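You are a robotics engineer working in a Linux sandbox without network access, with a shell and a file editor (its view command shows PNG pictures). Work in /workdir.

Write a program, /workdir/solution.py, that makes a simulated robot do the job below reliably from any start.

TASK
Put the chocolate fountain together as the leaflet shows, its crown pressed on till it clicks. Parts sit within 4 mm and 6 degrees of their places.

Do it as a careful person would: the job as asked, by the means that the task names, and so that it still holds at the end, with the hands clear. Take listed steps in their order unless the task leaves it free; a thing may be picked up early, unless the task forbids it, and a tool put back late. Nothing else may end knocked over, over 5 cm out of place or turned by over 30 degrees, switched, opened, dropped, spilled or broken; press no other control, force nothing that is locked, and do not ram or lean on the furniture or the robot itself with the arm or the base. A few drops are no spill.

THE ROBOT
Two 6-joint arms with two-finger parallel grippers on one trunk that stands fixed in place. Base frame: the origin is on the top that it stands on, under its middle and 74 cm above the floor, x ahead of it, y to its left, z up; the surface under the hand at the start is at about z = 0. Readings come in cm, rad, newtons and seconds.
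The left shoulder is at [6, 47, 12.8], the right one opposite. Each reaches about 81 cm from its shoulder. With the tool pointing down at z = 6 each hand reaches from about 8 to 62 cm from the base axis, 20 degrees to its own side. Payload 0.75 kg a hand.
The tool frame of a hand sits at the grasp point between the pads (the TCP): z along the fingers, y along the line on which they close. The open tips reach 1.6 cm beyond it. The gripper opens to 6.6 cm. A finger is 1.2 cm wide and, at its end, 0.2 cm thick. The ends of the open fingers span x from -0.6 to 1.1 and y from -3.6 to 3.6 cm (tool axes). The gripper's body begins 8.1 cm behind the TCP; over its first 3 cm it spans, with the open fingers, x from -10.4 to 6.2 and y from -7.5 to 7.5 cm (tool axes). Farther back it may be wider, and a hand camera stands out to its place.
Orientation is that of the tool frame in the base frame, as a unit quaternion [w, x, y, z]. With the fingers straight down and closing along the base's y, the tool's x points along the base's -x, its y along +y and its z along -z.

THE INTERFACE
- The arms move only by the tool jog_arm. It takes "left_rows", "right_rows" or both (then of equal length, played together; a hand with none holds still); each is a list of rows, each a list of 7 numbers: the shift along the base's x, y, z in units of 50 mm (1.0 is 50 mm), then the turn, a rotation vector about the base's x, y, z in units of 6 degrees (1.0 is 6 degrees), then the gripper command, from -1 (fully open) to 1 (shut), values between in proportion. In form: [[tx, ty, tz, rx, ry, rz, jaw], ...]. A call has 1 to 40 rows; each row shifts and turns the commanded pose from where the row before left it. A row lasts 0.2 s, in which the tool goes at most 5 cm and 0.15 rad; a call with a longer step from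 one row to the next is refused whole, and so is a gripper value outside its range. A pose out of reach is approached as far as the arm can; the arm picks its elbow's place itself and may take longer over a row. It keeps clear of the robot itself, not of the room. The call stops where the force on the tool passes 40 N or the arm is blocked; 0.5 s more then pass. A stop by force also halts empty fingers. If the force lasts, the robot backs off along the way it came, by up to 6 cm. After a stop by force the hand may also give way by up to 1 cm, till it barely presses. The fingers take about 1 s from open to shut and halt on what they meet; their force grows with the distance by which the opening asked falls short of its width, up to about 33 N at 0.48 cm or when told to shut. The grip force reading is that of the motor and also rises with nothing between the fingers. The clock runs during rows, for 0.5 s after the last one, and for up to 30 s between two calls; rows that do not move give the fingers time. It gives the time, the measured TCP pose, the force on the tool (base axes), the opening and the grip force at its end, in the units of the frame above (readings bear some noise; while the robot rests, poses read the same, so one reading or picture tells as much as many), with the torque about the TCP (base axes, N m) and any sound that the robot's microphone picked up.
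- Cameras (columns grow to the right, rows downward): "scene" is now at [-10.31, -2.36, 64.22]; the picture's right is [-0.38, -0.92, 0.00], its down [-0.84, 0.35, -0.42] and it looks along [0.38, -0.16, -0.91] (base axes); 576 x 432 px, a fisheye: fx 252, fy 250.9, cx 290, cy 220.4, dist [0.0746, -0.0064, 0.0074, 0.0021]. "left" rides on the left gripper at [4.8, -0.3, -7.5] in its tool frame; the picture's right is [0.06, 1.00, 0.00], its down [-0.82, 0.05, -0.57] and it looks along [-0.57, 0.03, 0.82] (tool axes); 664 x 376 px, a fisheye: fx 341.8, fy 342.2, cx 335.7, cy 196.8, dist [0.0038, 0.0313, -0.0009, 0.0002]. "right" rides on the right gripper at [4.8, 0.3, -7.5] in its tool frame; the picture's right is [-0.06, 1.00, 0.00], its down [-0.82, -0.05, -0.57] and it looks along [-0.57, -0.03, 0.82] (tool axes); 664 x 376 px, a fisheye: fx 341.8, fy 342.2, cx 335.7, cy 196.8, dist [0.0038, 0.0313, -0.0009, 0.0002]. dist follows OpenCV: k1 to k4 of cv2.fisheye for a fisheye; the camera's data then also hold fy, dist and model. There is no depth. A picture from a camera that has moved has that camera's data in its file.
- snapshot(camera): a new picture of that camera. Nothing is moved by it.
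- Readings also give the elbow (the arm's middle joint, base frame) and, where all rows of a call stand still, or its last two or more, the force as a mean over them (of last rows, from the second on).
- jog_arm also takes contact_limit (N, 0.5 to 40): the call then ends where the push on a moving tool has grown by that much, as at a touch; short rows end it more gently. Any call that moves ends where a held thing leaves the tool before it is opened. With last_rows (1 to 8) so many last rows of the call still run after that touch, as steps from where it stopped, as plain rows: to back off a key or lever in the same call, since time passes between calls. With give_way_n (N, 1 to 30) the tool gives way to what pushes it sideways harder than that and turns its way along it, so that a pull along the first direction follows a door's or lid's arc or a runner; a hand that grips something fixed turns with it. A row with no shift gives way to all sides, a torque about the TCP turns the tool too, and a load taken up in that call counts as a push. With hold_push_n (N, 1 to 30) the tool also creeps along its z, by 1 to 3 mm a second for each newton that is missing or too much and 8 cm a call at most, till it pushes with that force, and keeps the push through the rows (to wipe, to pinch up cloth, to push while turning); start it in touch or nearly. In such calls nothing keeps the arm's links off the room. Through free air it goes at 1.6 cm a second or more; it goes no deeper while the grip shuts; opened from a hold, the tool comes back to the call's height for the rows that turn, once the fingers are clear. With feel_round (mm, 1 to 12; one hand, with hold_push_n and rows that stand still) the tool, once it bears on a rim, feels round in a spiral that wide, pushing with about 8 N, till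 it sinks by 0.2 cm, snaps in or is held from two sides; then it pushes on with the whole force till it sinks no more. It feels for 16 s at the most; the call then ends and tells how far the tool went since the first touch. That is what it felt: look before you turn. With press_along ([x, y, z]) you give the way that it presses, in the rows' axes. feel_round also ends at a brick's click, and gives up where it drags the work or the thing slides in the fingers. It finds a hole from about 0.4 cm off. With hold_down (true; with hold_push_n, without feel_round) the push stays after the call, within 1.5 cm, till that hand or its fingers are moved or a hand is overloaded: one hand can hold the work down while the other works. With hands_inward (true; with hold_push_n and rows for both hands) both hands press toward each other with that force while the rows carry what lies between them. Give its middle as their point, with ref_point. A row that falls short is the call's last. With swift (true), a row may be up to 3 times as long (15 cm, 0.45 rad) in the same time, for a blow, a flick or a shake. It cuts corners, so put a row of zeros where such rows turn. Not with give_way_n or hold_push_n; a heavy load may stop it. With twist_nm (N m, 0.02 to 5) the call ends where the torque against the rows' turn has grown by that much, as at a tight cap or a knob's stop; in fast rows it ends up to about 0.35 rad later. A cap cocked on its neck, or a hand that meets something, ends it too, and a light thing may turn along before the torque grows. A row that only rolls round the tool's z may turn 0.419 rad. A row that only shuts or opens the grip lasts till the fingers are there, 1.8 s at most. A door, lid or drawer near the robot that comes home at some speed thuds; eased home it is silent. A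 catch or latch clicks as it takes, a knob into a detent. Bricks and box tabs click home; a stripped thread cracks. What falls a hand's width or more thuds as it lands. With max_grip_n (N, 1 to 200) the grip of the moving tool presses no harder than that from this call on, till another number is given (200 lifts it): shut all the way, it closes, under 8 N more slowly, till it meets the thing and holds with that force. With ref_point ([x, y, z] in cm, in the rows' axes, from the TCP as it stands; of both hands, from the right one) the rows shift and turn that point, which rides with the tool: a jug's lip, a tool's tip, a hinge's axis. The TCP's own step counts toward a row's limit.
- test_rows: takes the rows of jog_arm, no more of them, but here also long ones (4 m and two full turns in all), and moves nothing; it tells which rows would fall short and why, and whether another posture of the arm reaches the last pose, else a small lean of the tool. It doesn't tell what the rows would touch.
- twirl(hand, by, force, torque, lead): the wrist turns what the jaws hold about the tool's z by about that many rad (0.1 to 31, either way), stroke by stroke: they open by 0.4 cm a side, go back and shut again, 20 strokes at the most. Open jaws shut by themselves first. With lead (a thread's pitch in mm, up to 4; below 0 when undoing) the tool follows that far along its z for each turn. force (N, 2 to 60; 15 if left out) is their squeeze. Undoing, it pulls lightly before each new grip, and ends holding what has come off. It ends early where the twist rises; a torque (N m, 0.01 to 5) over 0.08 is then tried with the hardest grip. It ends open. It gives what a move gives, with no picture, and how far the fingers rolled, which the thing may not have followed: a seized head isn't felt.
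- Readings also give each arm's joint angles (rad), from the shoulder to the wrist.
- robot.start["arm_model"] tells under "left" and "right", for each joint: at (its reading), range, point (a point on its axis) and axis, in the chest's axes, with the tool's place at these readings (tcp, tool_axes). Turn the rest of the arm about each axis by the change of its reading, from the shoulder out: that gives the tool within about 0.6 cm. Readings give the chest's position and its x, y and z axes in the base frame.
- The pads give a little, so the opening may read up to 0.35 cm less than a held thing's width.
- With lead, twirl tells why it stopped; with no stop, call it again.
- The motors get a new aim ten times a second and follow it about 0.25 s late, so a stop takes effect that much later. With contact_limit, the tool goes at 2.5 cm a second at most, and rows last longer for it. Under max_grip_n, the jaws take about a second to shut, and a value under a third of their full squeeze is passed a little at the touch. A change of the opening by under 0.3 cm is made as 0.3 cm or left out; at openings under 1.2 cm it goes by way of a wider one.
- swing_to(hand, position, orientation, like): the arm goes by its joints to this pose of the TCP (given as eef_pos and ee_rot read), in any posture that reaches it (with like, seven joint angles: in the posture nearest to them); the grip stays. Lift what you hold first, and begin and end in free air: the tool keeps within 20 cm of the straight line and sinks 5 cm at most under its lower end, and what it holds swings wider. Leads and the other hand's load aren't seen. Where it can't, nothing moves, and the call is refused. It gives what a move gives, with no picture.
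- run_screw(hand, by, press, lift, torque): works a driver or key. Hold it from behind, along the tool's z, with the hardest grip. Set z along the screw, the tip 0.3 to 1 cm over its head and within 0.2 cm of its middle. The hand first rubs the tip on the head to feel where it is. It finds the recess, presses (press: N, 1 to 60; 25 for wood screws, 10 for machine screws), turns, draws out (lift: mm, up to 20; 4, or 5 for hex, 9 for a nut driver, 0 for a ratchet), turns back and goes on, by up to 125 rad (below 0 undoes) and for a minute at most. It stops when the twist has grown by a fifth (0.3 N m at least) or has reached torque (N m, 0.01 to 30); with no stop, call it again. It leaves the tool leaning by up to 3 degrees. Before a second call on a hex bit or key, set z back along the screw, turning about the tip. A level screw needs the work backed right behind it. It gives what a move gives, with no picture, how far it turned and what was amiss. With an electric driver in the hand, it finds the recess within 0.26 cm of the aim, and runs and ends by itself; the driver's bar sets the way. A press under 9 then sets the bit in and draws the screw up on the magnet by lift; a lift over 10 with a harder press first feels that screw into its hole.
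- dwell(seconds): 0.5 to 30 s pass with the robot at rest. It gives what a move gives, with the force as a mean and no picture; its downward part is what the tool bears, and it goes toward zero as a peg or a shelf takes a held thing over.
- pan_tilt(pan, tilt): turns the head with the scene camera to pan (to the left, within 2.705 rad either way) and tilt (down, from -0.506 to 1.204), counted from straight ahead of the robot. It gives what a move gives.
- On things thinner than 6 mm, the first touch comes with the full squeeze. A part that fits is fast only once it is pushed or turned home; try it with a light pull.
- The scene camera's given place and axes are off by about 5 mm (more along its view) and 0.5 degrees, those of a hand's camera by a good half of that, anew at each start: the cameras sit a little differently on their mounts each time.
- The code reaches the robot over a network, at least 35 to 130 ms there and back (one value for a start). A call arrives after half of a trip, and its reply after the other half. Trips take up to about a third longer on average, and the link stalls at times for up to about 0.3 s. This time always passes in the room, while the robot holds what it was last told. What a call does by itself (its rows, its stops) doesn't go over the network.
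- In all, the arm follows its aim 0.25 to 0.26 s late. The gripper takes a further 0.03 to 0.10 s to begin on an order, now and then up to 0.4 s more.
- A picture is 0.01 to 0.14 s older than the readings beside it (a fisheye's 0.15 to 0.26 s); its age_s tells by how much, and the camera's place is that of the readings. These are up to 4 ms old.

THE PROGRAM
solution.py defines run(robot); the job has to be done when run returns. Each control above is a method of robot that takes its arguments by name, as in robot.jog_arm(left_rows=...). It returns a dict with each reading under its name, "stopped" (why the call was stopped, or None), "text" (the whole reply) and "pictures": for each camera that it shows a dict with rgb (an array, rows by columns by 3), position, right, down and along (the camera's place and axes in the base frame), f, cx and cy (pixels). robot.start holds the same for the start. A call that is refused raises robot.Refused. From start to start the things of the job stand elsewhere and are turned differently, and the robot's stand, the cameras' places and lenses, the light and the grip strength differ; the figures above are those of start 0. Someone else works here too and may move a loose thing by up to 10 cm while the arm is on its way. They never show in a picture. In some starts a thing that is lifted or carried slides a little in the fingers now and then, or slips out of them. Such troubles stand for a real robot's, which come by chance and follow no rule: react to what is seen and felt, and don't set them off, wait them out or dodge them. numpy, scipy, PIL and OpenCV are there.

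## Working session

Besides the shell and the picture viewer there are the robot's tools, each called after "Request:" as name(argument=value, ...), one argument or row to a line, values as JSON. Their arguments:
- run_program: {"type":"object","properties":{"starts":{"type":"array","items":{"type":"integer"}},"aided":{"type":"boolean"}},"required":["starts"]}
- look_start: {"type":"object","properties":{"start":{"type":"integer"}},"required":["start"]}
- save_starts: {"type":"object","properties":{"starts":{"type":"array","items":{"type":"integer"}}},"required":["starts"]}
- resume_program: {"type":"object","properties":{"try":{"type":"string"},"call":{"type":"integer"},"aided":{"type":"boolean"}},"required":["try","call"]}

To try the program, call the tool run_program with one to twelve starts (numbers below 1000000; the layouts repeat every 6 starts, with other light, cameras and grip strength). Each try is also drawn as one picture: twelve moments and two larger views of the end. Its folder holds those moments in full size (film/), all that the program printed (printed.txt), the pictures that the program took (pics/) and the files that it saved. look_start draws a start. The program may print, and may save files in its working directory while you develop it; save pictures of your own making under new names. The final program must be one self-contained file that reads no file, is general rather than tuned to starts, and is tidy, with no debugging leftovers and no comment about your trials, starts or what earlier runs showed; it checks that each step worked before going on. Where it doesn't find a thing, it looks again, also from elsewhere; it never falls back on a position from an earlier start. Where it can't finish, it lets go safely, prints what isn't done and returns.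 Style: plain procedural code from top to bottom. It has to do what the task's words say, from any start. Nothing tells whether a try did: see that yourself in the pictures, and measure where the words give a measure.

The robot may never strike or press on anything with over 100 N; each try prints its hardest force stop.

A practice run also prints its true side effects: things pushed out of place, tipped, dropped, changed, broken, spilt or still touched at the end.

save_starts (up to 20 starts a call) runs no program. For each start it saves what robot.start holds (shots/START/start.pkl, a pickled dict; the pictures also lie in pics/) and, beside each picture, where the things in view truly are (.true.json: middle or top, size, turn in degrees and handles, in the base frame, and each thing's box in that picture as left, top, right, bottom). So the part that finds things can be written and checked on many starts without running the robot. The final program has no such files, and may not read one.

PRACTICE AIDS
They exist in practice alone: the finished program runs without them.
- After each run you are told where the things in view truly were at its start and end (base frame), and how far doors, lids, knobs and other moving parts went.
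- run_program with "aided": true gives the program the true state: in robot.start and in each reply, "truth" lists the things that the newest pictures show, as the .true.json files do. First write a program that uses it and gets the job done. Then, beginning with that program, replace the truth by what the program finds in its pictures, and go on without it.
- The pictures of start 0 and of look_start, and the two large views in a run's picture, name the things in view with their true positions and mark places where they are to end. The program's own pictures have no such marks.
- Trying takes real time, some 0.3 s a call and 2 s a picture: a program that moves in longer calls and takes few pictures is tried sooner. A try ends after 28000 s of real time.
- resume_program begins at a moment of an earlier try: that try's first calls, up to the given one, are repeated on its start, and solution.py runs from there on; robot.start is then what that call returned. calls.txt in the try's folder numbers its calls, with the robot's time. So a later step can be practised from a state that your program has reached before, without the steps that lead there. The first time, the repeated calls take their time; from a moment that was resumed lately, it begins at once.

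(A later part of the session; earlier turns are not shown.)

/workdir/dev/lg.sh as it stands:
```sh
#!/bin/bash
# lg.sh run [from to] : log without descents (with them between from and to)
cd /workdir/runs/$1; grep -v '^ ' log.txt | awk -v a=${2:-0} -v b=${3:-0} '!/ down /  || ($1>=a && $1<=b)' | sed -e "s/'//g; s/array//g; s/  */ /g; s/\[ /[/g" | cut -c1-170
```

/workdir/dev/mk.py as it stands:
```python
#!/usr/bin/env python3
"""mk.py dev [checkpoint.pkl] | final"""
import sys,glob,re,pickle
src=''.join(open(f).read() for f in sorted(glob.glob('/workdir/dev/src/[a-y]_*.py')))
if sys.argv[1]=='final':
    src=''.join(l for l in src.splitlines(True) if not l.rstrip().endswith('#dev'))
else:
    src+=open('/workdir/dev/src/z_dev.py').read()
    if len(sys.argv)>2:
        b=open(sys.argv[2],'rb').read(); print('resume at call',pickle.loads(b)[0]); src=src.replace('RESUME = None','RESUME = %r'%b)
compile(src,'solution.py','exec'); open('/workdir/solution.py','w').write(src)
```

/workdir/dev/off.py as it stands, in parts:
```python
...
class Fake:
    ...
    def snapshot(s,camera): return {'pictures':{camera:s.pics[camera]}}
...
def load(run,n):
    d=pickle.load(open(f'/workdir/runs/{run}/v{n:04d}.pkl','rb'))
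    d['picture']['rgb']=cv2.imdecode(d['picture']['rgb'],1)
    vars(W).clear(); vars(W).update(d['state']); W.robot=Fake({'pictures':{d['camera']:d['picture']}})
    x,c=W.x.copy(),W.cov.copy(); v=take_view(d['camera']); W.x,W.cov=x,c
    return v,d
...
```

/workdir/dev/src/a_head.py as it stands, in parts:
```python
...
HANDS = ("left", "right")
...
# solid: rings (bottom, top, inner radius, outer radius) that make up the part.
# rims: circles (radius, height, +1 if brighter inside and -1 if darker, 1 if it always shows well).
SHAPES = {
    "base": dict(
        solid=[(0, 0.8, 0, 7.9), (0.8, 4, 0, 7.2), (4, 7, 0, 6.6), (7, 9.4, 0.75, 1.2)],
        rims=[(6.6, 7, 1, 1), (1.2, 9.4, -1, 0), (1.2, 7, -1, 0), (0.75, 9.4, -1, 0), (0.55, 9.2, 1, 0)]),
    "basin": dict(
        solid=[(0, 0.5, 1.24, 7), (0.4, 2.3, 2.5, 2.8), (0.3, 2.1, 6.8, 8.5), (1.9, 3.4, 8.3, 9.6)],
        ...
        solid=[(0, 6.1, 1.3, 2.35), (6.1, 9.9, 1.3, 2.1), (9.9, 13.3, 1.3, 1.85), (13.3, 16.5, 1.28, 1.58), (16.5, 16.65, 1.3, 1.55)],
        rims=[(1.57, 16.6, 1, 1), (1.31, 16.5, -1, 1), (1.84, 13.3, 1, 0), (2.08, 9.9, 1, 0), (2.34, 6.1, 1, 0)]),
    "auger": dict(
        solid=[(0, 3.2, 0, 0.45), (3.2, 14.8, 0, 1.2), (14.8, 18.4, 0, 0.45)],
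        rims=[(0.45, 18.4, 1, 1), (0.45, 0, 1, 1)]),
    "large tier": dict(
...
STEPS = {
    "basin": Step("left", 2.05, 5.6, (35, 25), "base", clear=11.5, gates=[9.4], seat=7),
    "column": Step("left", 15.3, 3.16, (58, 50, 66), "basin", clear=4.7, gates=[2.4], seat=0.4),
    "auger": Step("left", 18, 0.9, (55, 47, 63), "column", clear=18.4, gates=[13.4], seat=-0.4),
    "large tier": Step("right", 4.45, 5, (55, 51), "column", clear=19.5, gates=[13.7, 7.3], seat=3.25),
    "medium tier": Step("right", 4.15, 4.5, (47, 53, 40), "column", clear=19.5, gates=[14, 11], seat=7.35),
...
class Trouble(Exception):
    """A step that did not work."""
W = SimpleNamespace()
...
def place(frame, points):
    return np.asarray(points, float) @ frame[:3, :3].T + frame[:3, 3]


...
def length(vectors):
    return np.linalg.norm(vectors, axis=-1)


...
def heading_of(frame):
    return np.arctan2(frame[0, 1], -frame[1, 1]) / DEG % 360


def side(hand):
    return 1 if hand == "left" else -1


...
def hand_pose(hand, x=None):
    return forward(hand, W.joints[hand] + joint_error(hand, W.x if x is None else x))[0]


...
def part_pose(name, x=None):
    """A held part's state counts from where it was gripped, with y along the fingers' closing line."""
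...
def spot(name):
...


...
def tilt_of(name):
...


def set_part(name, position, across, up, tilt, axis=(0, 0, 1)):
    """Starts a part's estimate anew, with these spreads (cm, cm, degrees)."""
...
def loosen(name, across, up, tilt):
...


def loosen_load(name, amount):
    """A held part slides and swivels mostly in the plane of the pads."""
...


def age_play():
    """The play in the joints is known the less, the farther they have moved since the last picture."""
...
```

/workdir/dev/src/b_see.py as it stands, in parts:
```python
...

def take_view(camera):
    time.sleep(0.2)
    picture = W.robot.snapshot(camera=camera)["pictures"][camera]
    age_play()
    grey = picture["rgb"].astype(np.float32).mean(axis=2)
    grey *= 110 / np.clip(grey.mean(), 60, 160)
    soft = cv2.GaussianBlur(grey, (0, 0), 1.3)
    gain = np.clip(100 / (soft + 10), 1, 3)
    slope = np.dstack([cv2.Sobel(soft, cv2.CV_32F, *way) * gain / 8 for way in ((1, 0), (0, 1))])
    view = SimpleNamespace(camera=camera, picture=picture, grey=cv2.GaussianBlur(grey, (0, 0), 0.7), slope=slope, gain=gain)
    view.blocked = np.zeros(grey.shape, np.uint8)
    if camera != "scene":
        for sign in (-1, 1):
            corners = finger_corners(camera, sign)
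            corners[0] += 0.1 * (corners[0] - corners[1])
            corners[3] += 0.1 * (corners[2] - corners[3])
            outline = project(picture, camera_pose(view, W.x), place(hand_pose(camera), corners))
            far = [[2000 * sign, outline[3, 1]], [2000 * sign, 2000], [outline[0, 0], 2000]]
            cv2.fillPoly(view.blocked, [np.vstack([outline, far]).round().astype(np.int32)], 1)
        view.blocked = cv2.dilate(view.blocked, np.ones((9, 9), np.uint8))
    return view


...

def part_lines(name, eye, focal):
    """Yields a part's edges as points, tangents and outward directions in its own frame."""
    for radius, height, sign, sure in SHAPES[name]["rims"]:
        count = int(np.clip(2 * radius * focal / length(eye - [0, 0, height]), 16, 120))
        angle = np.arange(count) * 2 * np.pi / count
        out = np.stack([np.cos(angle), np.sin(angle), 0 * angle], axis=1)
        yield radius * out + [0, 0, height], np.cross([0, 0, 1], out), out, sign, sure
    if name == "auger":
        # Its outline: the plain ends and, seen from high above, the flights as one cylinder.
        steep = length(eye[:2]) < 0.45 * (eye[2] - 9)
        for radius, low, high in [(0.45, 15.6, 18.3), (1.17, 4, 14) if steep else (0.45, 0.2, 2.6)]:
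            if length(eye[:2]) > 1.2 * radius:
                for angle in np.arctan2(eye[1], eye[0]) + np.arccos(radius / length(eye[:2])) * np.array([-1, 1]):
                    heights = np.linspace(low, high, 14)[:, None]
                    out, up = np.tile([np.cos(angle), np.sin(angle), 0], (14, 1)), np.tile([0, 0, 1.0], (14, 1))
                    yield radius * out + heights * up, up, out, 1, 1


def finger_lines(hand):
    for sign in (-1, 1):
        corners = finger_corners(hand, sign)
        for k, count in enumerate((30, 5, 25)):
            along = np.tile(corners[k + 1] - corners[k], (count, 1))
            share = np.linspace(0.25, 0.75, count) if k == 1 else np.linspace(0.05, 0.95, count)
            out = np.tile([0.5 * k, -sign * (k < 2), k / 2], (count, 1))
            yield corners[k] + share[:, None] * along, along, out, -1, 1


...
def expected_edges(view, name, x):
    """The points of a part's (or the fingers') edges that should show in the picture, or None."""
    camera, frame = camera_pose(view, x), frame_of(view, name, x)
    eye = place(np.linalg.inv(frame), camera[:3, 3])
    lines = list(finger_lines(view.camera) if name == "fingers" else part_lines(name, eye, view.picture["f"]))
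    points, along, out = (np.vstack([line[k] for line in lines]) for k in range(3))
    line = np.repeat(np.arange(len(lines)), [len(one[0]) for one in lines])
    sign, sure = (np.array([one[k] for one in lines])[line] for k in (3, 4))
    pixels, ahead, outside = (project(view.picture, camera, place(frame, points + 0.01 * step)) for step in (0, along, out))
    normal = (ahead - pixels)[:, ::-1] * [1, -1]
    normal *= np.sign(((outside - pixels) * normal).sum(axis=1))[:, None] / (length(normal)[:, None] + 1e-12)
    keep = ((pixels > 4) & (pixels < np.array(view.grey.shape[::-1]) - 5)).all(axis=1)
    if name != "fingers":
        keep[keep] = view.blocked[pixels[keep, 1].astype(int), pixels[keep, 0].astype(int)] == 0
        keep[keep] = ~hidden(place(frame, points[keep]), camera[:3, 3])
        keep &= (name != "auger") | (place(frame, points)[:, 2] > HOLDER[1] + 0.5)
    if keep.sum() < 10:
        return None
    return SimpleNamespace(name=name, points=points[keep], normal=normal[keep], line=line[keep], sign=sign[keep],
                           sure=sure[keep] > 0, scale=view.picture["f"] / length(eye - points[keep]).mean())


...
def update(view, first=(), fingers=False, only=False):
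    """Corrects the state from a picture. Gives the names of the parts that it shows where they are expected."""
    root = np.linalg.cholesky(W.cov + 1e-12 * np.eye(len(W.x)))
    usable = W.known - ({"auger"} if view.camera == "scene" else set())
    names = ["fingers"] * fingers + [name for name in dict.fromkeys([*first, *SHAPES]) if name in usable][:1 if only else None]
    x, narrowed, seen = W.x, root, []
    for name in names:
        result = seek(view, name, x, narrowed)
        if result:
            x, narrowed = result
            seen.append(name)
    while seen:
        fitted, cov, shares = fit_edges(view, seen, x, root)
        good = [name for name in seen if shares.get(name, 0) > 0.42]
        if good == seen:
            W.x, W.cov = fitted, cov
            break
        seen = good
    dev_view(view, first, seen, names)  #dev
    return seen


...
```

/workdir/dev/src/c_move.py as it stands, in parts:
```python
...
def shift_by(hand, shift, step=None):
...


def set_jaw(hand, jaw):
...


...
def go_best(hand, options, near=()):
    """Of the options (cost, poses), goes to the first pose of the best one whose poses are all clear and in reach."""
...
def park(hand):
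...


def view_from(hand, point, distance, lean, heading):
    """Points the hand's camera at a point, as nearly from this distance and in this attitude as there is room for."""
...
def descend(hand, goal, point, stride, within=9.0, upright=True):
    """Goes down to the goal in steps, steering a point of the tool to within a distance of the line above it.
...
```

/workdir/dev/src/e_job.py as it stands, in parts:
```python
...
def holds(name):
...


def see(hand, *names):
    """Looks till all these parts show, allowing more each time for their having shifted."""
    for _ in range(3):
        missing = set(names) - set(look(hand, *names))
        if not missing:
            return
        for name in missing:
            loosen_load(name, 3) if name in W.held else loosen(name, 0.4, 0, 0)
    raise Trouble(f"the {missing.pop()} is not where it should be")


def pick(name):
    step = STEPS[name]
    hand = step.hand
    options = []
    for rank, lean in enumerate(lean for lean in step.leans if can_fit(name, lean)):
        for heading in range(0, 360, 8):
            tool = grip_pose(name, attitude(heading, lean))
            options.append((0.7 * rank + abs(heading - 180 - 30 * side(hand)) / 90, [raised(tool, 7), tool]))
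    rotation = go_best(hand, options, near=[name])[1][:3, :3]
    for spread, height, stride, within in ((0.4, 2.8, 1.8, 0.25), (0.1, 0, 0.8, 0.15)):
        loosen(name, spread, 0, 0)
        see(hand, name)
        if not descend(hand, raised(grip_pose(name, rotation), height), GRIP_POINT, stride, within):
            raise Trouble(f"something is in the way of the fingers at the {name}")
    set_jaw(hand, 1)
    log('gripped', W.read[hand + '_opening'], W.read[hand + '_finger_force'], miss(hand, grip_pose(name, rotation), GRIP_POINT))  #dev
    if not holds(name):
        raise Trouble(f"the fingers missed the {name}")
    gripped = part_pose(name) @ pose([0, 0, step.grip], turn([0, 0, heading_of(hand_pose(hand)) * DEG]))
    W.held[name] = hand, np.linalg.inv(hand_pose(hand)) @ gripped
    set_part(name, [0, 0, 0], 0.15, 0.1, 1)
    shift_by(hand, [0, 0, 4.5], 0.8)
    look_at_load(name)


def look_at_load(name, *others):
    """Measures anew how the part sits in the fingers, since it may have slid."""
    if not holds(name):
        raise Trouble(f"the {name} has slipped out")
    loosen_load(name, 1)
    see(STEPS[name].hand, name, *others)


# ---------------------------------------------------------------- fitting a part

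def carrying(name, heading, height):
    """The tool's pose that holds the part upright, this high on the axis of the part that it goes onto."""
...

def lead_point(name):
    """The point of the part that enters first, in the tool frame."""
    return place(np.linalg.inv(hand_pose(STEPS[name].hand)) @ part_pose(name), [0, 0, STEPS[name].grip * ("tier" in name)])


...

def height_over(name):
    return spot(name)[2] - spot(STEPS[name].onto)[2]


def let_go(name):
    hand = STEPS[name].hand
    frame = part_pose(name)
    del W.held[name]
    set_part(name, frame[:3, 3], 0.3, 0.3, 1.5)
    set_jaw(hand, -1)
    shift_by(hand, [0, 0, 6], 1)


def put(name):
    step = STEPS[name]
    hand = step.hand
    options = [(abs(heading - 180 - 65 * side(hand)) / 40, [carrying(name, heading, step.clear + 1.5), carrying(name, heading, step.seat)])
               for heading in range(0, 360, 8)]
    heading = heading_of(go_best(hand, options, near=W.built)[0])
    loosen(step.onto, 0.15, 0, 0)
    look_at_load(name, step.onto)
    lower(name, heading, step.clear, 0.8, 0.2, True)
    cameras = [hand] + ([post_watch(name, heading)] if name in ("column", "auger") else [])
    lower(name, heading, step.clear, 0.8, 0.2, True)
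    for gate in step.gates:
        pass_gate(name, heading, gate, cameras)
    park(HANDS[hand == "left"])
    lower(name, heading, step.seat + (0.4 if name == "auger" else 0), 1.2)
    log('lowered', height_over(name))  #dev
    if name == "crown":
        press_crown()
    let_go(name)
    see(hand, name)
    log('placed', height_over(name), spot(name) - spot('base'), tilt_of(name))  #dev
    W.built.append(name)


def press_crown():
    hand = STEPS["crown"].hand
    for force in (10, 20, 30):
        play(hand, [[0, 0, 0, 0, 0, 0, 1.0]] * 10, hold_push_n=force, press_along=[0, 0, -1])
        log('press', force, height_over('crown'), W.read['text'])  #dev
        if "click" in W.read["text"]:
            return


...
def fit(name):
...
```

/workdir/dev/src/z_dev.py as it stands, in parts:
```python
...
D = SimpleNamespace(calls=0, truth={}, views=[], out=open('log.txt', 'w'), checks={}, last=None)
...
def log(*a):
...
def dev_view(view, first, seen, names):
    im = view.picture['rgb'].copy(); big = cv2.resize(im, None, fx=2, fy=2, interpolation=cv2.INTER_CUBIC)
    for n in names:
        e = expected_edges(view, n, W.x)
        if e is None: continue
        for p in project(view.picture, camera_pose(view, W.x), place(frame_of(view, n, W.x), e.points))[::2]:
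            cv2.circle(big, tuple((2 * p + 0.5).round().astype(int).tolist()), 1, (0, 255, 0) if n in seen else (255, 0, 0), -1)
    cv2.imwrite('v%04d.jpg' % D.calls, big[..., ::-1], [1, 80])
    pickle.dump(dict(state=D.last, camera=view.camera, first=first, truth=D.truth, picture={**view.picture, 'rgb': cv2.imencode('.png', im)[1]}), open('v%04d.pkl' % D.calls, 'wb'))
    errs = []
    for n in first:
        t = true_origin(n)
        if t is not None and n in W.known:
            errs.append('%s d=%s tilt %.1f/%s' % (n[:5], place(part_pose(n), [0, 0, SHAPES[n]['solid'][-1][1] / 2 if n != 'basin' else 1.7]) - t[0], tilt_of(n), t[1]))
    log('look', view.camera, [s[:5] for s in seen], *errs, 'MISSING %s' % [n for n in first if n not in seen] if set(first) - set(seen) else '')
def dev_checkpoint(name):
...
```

```bash
cd /workdir/dev; ./lg.sh 022_start1 | sed -n '/===== basin/,$p' | cut -c1-150
```

```text
36 ===== basin t=45
37 go left [6.84 25.16 9.4 ] heading 208 lean 35 room 3.6 slack 0.28 keys 2 top 20 way room 5.9
39 look left [basin] basin d=[-0.19 -0.04 0. ] tilt 0.2/0 
45 look left [basin] basin d=[-0.19 -0.08 0. ] tilt 0.2/0 
50 gripped 5.51 23.8 (([-0.03, 0.07, 0.01]), ([0.02, -0.01, 0. ]))
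52 look left [basin] basin d=[-0.14 -0.07 -0.06] tilt 0.8/1 
53 go left [16.53 3.76 15.61] heading 248 lean 36 room 2.6 slack 0.18 keys 4 top 16 way room 3.6
55 look left [basin] basin d=[-0.27 -0.06 -0.06] tilt 1.3/2 base d=[-0.28 -0.13 -0. ] tilt 0.1/0 MISSING [base]
56 look left [basin] basin d=[-0.27 -0.06 -0.06] tilt 1.3/2 base d=[-0.28 -0.13 -0. ] tilt 0.1/0 MISSING [base]
57 look left [basin] basin d=[-0.37 -0.06 -0.06] tilt 1.3/2 base d=[-0.28 -0.13 -0. ] tilt 0.1/0 MISSING [base]
57 TROUBLE the base is not where it should be
59 go left [16.52 3.75 15.6 ] heading 248 lean 36 room 2.6 slack 0.17 keys 2 top 16 way room 3.3
61 look left [basin] basin d=[-0.29 -0.11 -0.08] tilt 0.3/0 base d=[-0.28 -0.13 -0. ] tilt 0.1/0 MISSING [base]
62 look left [basin, base] basin d=[-0.29 -0.1 -0.12] tilt 0.3/0 base d=[-0.32 -0.17 -0. ] tilt 0.1/0 
69 look left [basin, base] basin d=[-0.34 -0.12 -0.2 ] tilt 0.7/1 base d=[-0.33 -0.13 -0. ] tilt 0.1/0 
82 lowered 6.91
85 look left [basin, base] basin d=[-0.42 -0.12 -0.14] tilt 0.6/0 
85 placed 6.86 [0.02 0.01 6.86] 0.62
85 ===== column t=88
86 go left [31.07 14.32 22.39] heading 200 lean 58 room 2.6 slack 0.15 keys 4 top 22 way room 4.1
88 look left [colum, basin, large, crown] colum d=[-0.26 -0.03 0. ] tilt 0.2/0 
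94 look left [colum, basin, large, crown] colum d=[-0.26 0. 0. ] tilt 0.2/0 
99 gripped 3.17 23.9 (([0.03, 0. , 0.08]), ([0.01, -0. , 0.01]))
101 look left [colum, basin, large, crown] colum d=[-0.26 -0.03 -0.19] tilt 1.9/2 
102 go left [16.51 3.97 28.54] heading 248 lean 58 room 8.6 slack 0.30 keys 5 top 29 way room 2.8
104 look left [colum, basin, large, mediu, small, crown] colum d=[-0.22 -0.07 -0.19] tilt 3.8/4 basin d=[-0.36 -0.06 -0.16] tilt 0.1/0 
109 go right [20.27 -2.82 17.35] heading 120 lean 85 room 4.1 slack 0.46 keys 2 top 34 way room 4.1
111 look right [basin, colum, auger] basin d=[-0.4 -0.04 -0.15] tilt 0.2/0 colum d=[-0.33 -0.09 -0.14] tilt 0.5/0 
112 go right [23.34 1.19 17.36] heading 160 lean 85 room 2.5 slack 0.28 keys 2 top 17 way room 2.5
114 look right [basin, colum] basin d=[-0.37 -0.04 -0.15] tilt 0.2/0 colum d=[-0.41 -0.11 -0.07] tilt 0.5/0 
115 go right [22.74 -0.22 17.36] heading 148 lean 85 room 3.4 slack 0.48 keys 2 top 17 way room 2.3
117 look right [basin, colum] basin d=[-0.35 -0.04 -0.15] tilt 0.1/0 colum d=[-0.43 -0.08 -0.11] tilt 0.8/0 
122 look left [colum, basin, large, mediu, small, crown] colum d=[-0.23 -0.02 -0.15] tilt 1.1/1 basin d=[-0.33 -0.07 -0.14] tilt 0.2/0 
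123 look right [colum, basin] colum d=[-0.37 -0.05 -0.2 ] tilt 1.0/1 basin d=[-0.33 -0.07 -0.13] tilt 0.2/0 
134 go right [24. -50. 33.] heading 180 lean 0 room 19.7 slack 0.22 keys 2 top 33 way room 3.2
137 lowered 0.4
140 look left [colum, basin, large, mediu, small, crown] colum d=[-0.2 -0.02 -0.05] tilt 0.6/0 
140 placed 0.45 [0.21 -0.12 7.33] 0.59
140 ===== auger t=147
141 go left [31.9 25.06 25.73] heading 232 lean 55 room 6.5 slack 0.37 keys 2 top 28 way room 3.2
143 look left [auger, basin, crown] auger d=[-0.29 -0.11 -0.02] tilt 0.3/0 
149 look left [auger, basin] auger d=[-0.25 -0.01 -0.02] tilt 0.2/0 
154 gripped 0.86 24.2 (([-0.07, -0.03, 0.25]), ([-0. , -0.01, 0. ]))
156 look left [auger, basin] auger d=[-0.2 0.02 0.13] tilt 1.6/1 
157 go left [16.51 4.06 45.04] heading 248 lean 55 room 6.2 slack 0.29 keys 2 top 45 way room 1.2
159 look left [colum, basin, large, mediu, small] auger d=[-0.34 -0.01 0.05] tilt 2.1/3 colum d=[-0.18 -0.02 -0.05] tilt 0.6/0 MISSING [auger]
160 look left [auger, colum, basin, large, mediu, small] auger d=[-0.31 0.18 0.26] tilt 2.0/3 colum d=[-0.19 -0.03 -0.06] tilt 0.6/0 
167 go right [21.57 -1.79 31.53] heading 133 lean 85 room 5.2 slack 0.49 keys 2 top 34 way room 5.2
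169 look right [colum, basin] colum d=[-0.23 -0.04 -0.1 ] tilt 0.5/0 auger d=[-0.29 0.13 0.31] tilt 0.2/1 MISSING [auger]
170 look right [colum, auger, basin] colum d=[-0.25 -0.03 -0.1 ] tilt 0.4/0 auger d=[0.34 0.73 2.21] tilt 5.4/1 
183 caught 15.85
185 look left [auger, colum, basin, large, small] auger d=[0.33 2.02 1.01] tilt 3.8/6 colum d=[-0.17 0.01 -0.1 ] tilt 0.6/0 
186 look right [colum, basin] auger d=[0.29 2.01 1.02] tilt 3.8/6 colum d=[-0.25 0.02 -0.1 ] tilt 0.2/0 MISSING [auger]
192 look left [colum, basin, large, small] auger d=[0.29 2.1 0.91] tilt 0.3/9 colum d=[-0.21 0.03 -0.1 ] tilt 0.1/0 MISSING [auger]
193 look right [colum, basin] auger d=[0.27 2.08 0.91] tilt 0.3/9 colum d=[-0.24 0.02 -0.09] tilt 0.1/0 MISSING [auger]
202 go right [24. -50. 33.] heading 180 lean 0 room 19.7 slack 0.22 keys 2 top 33 way room 5.1
208 lowered 10.08
209 !! jog_arm None [heard: thud, thud]
211 look left [basin, colum, large, mediu, small, crown] auger d=[-1.03 9.63 25.46] tilt 0.0/90 MISSING [auger]
212 look left [basin, colum, large, mediu, small, crown] auger d=[-1.03 9.63 25.46] tilt 0.0/90 MISSING [auger]
213 look left [basin, colum, large, mediu, small, crown] auger d=[-1.03 9.63 25.46] tilt 0.0/90 MISSING [auger]
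213 TROUBLE the auger is not where it should be
216 go left [24. 50. 33.] heading 180 lean 0 room 21.4 slack 0.22 keys 2 top 46 way room 15.2
219 look scene [basin, large, mediu, small, crown] 
221 look scene [basin, large, mediu, small, crown] 
221 found auger [7.75 -4. 0.6 ] score 0.77
221 TROUBLE the left hand finds no clear way
225 look scene [basin, large, mediu, small, crown] 
225 found auger [8. -4.5 0.6] score 0.76
225 TROUBLE the left hand finds no clear way
227 !! jog_arm None [left hand out of reach, approached as far as the arm can: row 1 (row 1: joint 5 at its end (1 is at the shoulder); short by 1.2 c
229 look scene [basin, large, mediu, small, crown] 
229 found auger [8. -4.5 0.6] score 0.76
229 Traceback (most recent call last):
<run_path>.Trouble: the auger could not be fitted

229 end t=238
```

```bash
cd /workdir/dev; cat mont.py; cat > t9.py <<'E'
exec(open('off.py').read())
ims=[]
for n,c,names in ((114,None,['column']),(123,None,['column']),(169,None,['auger']),(159,None,['auger'])):
    v,d=load('022_start1',n)
    im=cv2.resize(v.picture['rgb'],None,fx=1.5,fy=1.5,interpolation=cv2.INTER_CUBIC); ims.append(im)
cv2.imwrite('/tmp/m.png',np.vstack([np.hstack(ims[:2]),np.hstack(ims[2:])])[...,::-1])
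E
python3 t9.py
```

```text
import sys
from PIL import Image
def mont(files,out='/tmp/m.png',cols=2,rot=False,scale=1):
    ims=[Image.open(f).convert('RGB') if isinstance(f,str) else Image.fromarray(f) for f in files]
    if rot: ims=[i.rotate(180) for i in ims]
    if scale!=1: ims=[i.resize((int(i.width*scale),int(i.height*scale)),Image.LANCZOS) for i in ims]
    w=max(i.width for i in ims);h=max(i.height for i in ims)
    W=Image.new('RGB',(w*cols,h*((len(ims)+cols-1)//cols)))
    for k,i in enumerate(ims): W.paste(i,((k%cols)*w,(k//cols)*h))
    W.save(out)
if __name__=='__main__':
    mont(sys.argv[2:],cols=int(sys.argv[1]))
```

View /tmp/m.png

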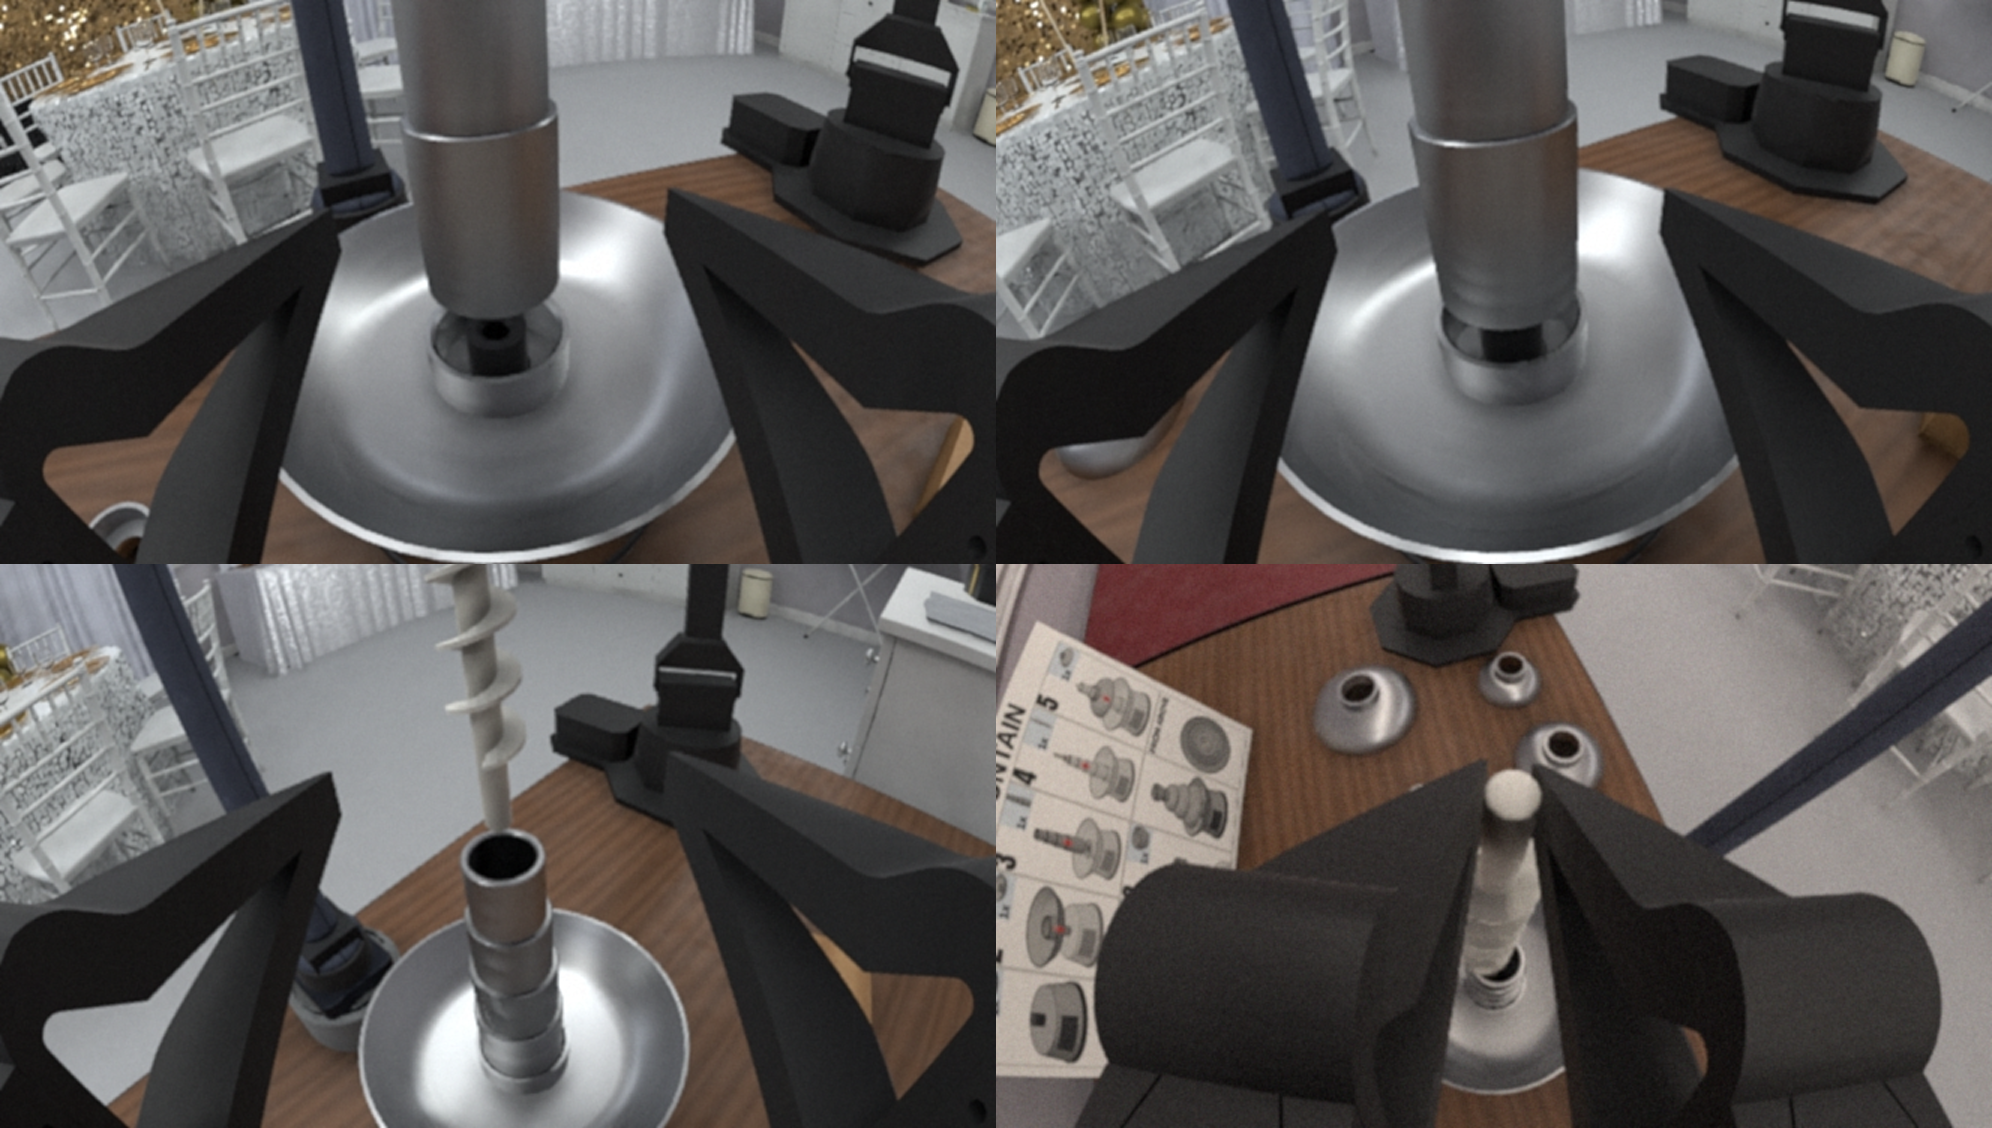

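```bash
cd /workdir/dev; python3 - <<'E'
p='src/b_see.py'; s=open(p).read()
a=s.index('def take_view'); b=s.index('    view.blocked = np.zeros')
s=s[:a]+'''def layers(grey, lift):
    """A grey picture and its slopes; `lift` is the most by which these count more in dark places."""
    soft = cv2.GaussianBlur(grey, (0, 0), 1.3)
    gain = np.clip(100 / (soft + 10), 1, lift)
    slope = np.dstack([cv2.Sobel(soft, cv2.CV_32F, *way) * gain / 8 for way in ((1, 0), (0, 1))])
    return dict(grey=cv2.GaussianBlur(grey, (0, 0), 0.7), slope=slope, gain=gain)


def against(view, backdrop):
    """What has come into a view since its backdrop was taken from the same place, bright on dark."""
    now, before = (cv2.GaussianBlur(one.picture["rgb"].astype(np.float32), (0, 0), 0.6) + 1 for one in (view, backdrop))
    change = length(now - before * np.median(now / before, axis=(0, 1)))
    return SimpleNamespace(**{**vars(view), **layers(change * 110 / now.mean(), 1.5), "outline": True})


def take_view(camera):
    time.sleep(0.2)
    picture = W.robot.snapshot(camera=camera)["pictures"][camera]
    age_play()
    grey = picture["rgb"].astype(np.float32).mean(axis=2)
    view = SimpleNamespace(camera=camera, picture=picture, outline=False, **layers(grey * 110 / np.clip(grey.mean(), 60, 160), 3))
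'''+s[b:]
a=s.index('def part_lines'); b=s.index('def finger_lines')
s=s[:a]+'''def part_lines(view, name, eye):
    """Yields a part's edges as points, tangents and outward directions in its own frame."""
    shape = SHAPES[name]
    for radius, height, sign, sure in [] if view.outline else shape["rims"]:
        count = int(np.clip(2 * radius * view.picture["f"] / length(eye - [0, 0, height]), 16, 120))
        angle = np.arange(count) * 2 * np.pi / count
        out = np.stack([np.cos(angle), np.sin(angle), 0 * angle], axis=1)
        yield radius * out + [0, 0, height], np.cross([0, 0, 1], out), out, sign, sure
    sides = shape["sides"] if view.outline else []
    if name == "auger" and not view.outline:
        # Its plain upper end and, seen from high above, the flights as one cylinder.
        sides = [(0.45, 15.6, 18.3)] + [(1.17, 4, 14)] * bool(length(eye[:2]) < 0.45 * (eye[2] - 9))
    for radius, low, high in sides:
        if length(eye[:2]) > 1.2 * radius:
            for angle in np.arctan2(eye[1], eye[0]) + np.arccos(radius / length(eye[:2])) * np.array([-1, 1]):
                heights = np.linspace(low, high, 14)[:, None]
                out, up = np.tile([np.cos(angle), np.sin(angle), 0], (14, 1)), np.tile([0, 0, 1.0], (14, 1))
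                yield radius * out + heights * up, up, out, 1, 1


'''+s[b:]
s=s.replace('part_lines(name, eye, view.picture["f"]))','part_lines(view, name, eye))')
s=s.replace('''    usable = W.known - ({"auger"} if view.camera == "scene" else set())
''','''    usable = W.known - ({"auger"} if view.camera == "scene" else set())
    usable -= {name for name, (hand, _) in W.held.items() if hand != view.camera and not view.outline}
''')
open(p,'w').write(s)
p='src/a_head.py'; s=open(p).read()
s=s.replace('''(2.08, 9.9, 1, 0), (2.34, 6.1, 1, 0)]),''','''(2.08, 9.9, 1, 0), (2.34, 6.1, 1, 0)],
        sides=[(2.35, 0.8, 5.6), (2.1, 6.8, 9.5)]),''')
s=s.replace('''rims=[(0.45, 18.4, 1, 1), (0.45, 0, 1, 1)]),''','''rims=[(0.45, 18.4, 1, 1)],
        sides=[(0.42, 0.8, 2.6), (0.45, 2.8, 6.8), (0.45, 7, 11)]),''')
s=s.replace('''1 if it always shows well).
''','''1 if it always shows well).
# sides: cylinders (radius, bottom, top) that make its outline from the side.
''')
s=s.replace('clear=18.4, gates=[13.4]','clear=19, gates=[16.6, 13.4]')
open(p,'w').write(s)

p='src/e_job.py'; s=open(p).read()
a=s.index('def lead_point'); b=s.index('def press_crown')
s=s[:a]+'''def height_over(name):
    return spot(name)[2] - spot(STEPS[name].onto)[2]


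def lower(name, heading, height, stride, within=9.0, upright=False):
    """Lowers the part to this height, steering that point of it which is in the close fit."""
    step = STEPS[name]
    lead = step.grip if "tier" in name or name == "auger" and height < 10 else 0
    point = place(np.linalg.inv(hand_pose(step.hand)) @ part_pose(name), [0, 0, lead])
    return descend(step.hand, carrying(name, heading, height), point, stride, within, upright)


def post_watch(name):
    """The other hand's camera watches from the side where the part's own hand can't see it go in."""
    step = STEPS[name]
    helper = HANDS[step.hand == "left"]
    view_from(helper, place(part_pose(step.onto), [0, 0, step.gates[0] + 2]), 19, 85, 180 + 35 * side(helper))
    loosen(step.onto, 0.15, 0, 0)
    return see(helper, step.onto)


def check_load(name, backdrop, amount):
    """Measures anew how the part sits in the fingers, since it may have slid, and where it is to go."""
    step = STEPS[name]
    if not holds(name):
        raise Trouble(f"the {name} has slipped out")
    loosen_load(name, amount)
    loosen(step.onto, 0.1 * amount, 0, 0.3 * amount)
    if backdrop:
        view = take_view(backdrop.camera)
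        update(view, [step.onto])
        if not update(against(view, backdrop), [name], only=True):
            loosen_load(name, 3)
            update(against(view, backdrop), [name], only=True)
        if name == "auger":
            return
    see(step.hand, name)


def pass_gate(name, heading, gate, backdrop):
    step = STEPS[name]
    for attempt in range(4):
        if lower(name, heading, gate + 1.3, 1.2, 0.15, attempt > 0):
            check_load(name, backdrop, 0.2)
            if (lower(name, heading, gate + 0.45, 0.4, 0.07)
                    and lower(name, heading, max(gate - 0.8, step.seat + 0.5), 0.3)):
                return
        log('caught', height_over(name))  #dev
        shift_by(step.hand, [0, 0, 2.5], 0.6)
        check_load(name, backdrop, 1)
    raise Trouble(f"the {name} doesn't go in")


def let_go(name):
    hand = STEPS[name].hand
    frame = part_pose(name)
    del W.held[name]
    set_part(name, frame[:3, 3], 0.3, 0.3, 1.5)
    set_jaw(hand, -1)
    shift_by(hand, [0, 0, 6], 1)


def put(name):
    step = STEPS[name]
    hand = step.hand
    backdrop = post_watch(name) if "sides" in SHAPES[name] else None
    options = [(abs(heading - 180 - 65 * side(hand)) / 40, [carrying(name, heading, step.clear + 1.5), carrying(name, heading, step.seat)])
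               for heading in range(0, 360, 8)]
    heading = heading_of(go_best(hand, options, near=W.built)[0])
    lower(name, heading, step.clear, 0.8, 0.2, True)
    check_load(name, backdrop, 1)
    lower(name, heading, step.clear - 0.5, 0.8, 0.2, True)
    for gate in step.gates:
        pass_gate(name, heading, gate, backdrop)
    lower(name, heading, step.seat + (0.4 if name == "auger" else 0), 1.2)
    log('lowered', height_over(name))  #dev
    if name == "crown":
        press_crown()
    if height_over(name) > step.seat + 1.2:
        raise Trouble(f"the {name} is stuck on the way down")
    park(HANDS[hand == "left"])
    let_go(name)
    see(hand, name)
    log('placed', height_over(name), spot(name) - spot('base'), tilt_of(name))  #dev
    W.built.append(name)


'''+s[b:]
a=s.index('def look_at_load'); b=s.index('# ---------------------------------------------------------------- fitting')
s=s[:a].rstrip()+'\n\n\n'+s[b:]
s=s.replace('''    look_at_load(name)
''','''    if not holds(name):
        raise Trouble(f"the {name} has slipped out")
    loosen_load(name, 1)
    see(hand, name)
''')
a=s.index('def see('); b=s.index('def pick')
s=s[:a]+'''def see(hand, name):
    """Looks till the part shows, allowing more each time for its having shifted. Gives the view."""
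    for _ in range(3):
        view = take_view(hand)
        if name in update(view, [name]):
            return view
        loosen_load(name, 2) if name in W.held else loosen(name, 0.4, 0, 0)
    raise Trouble(f"the {name} is not where it should be")


'''+s[b:]
open(p,'w').write(s)
p='src/z_dev.py'; s=open(p).read()
s=s.replace("    im = view.picture['rgb'].copy(); big = cv2.resize(im,","    im = view.picture['rgb'].copy(); tag = 'o' if view.outline else ''\n    big = cv2.resize(np.dstack([(2 * view.grey).clip(0, 255).astype(np.uint8)] * 3) if tag else im,")
s=s.replace("cv2.imwrite('v%04d.jpg' % D.calls,","cv2.imwrite('v%04d%s.jpg' % (D.calls, tag),")
s=s.replace("    for n in first:\n        t = true","    for n in dict.fromkeys([*first, *[STEPS[f].onto for f in first if f in W.held]]):\n        t = true")
s=s.replace("log('look', view.camera,","log('look', view.camera + tag,")
open(p,'w').write(s)
E
./mk.py dev
```

```text
(no output)
```

Request:
run_program(
  starts=[1],
  aided=true,
)

```text
start 1: the program ran to its end; ended at 656 s after 639 calls; force stops 0; side effects: none; picture: runs/023_start1/film.png
truly, at the start (base frame, cm): fountain base middle [16.6, 3.5, 4.7], turned -78.0 degrees; fountain basin middle [6.6, 25.0, 1.7], turned -89.0 degrees; fountain column middle [30.8, 14.2, 8.3], turned -115.0 degrees; auger middle [32.2, 25.7, 9.8], turned -73.0 degrees; large tier middle [20.6, -33.8, 2.3], turned -75.0 degrees; medium tier middle [0.4, -18.4, 2.1], turned -94.0 degrees; small tier middle [1.9, -31.4, 1.9], turned -95.0 degrees; fountain crown middle [17.1, -17.0, 1.4], turned -57.0 degrees; leaflet middle [50.5, -18.6, 13.3], turned -105.0 degrees; auger holder middle [32.2, 25.7, 1.4], turned -73.0 degrees
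truly, at the end (base frame, cm): fountain base middle [16.6, 3.5, 4.7], turned -78.0 degrees; fountain basin middle [16.6, 3.5, 8.7], turned -41.0 degrees; fountain column middle [16.6, 3.5, 15.7], turned -62.0 degrees; auger middle [16.6, 3.4, 16.2], turned -78.0 degrees; large tier middle [16.6, 3.5, 13.1], turned -93.0 degrees; medium tier middle [16.7, 3.6, 17.1], turned -122.0 degrees; small tier middle [16.6, 3.6, 20.7], turned -178.0 degrees; fountain crown middle [16.6, 3.5, 24.3], turned -96.0 degrees; auger holder middle [32.0, 25.8, 1.4], turned -73.0 degrees; taper candle middle [19.9, -84.0, 7.0], turned -90.0 degrees
small tier: the right hand finds no clear way
crown: the right arm was stopped: stopped in row 6 (right hand): the held thing left the tool; the commanded pose is now the measured one
crown: the crown doesn't go in
crown: the crown is not where it should be
Traceback (most recent call last):
  File "solution.py", line 1174, in run
    try: _run(Proxy(robot))
         ~~~~^^^^^^^^^^^^^^
  File "solution.py", line 1112, in run
    fit(name)
    ~~~^^^^^^
  File "solution.py", line 1089, in fit
    raise Trouble(f"the {name} could not be fitted")
<run_path>.Trouble: the crown could not be fitted
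```

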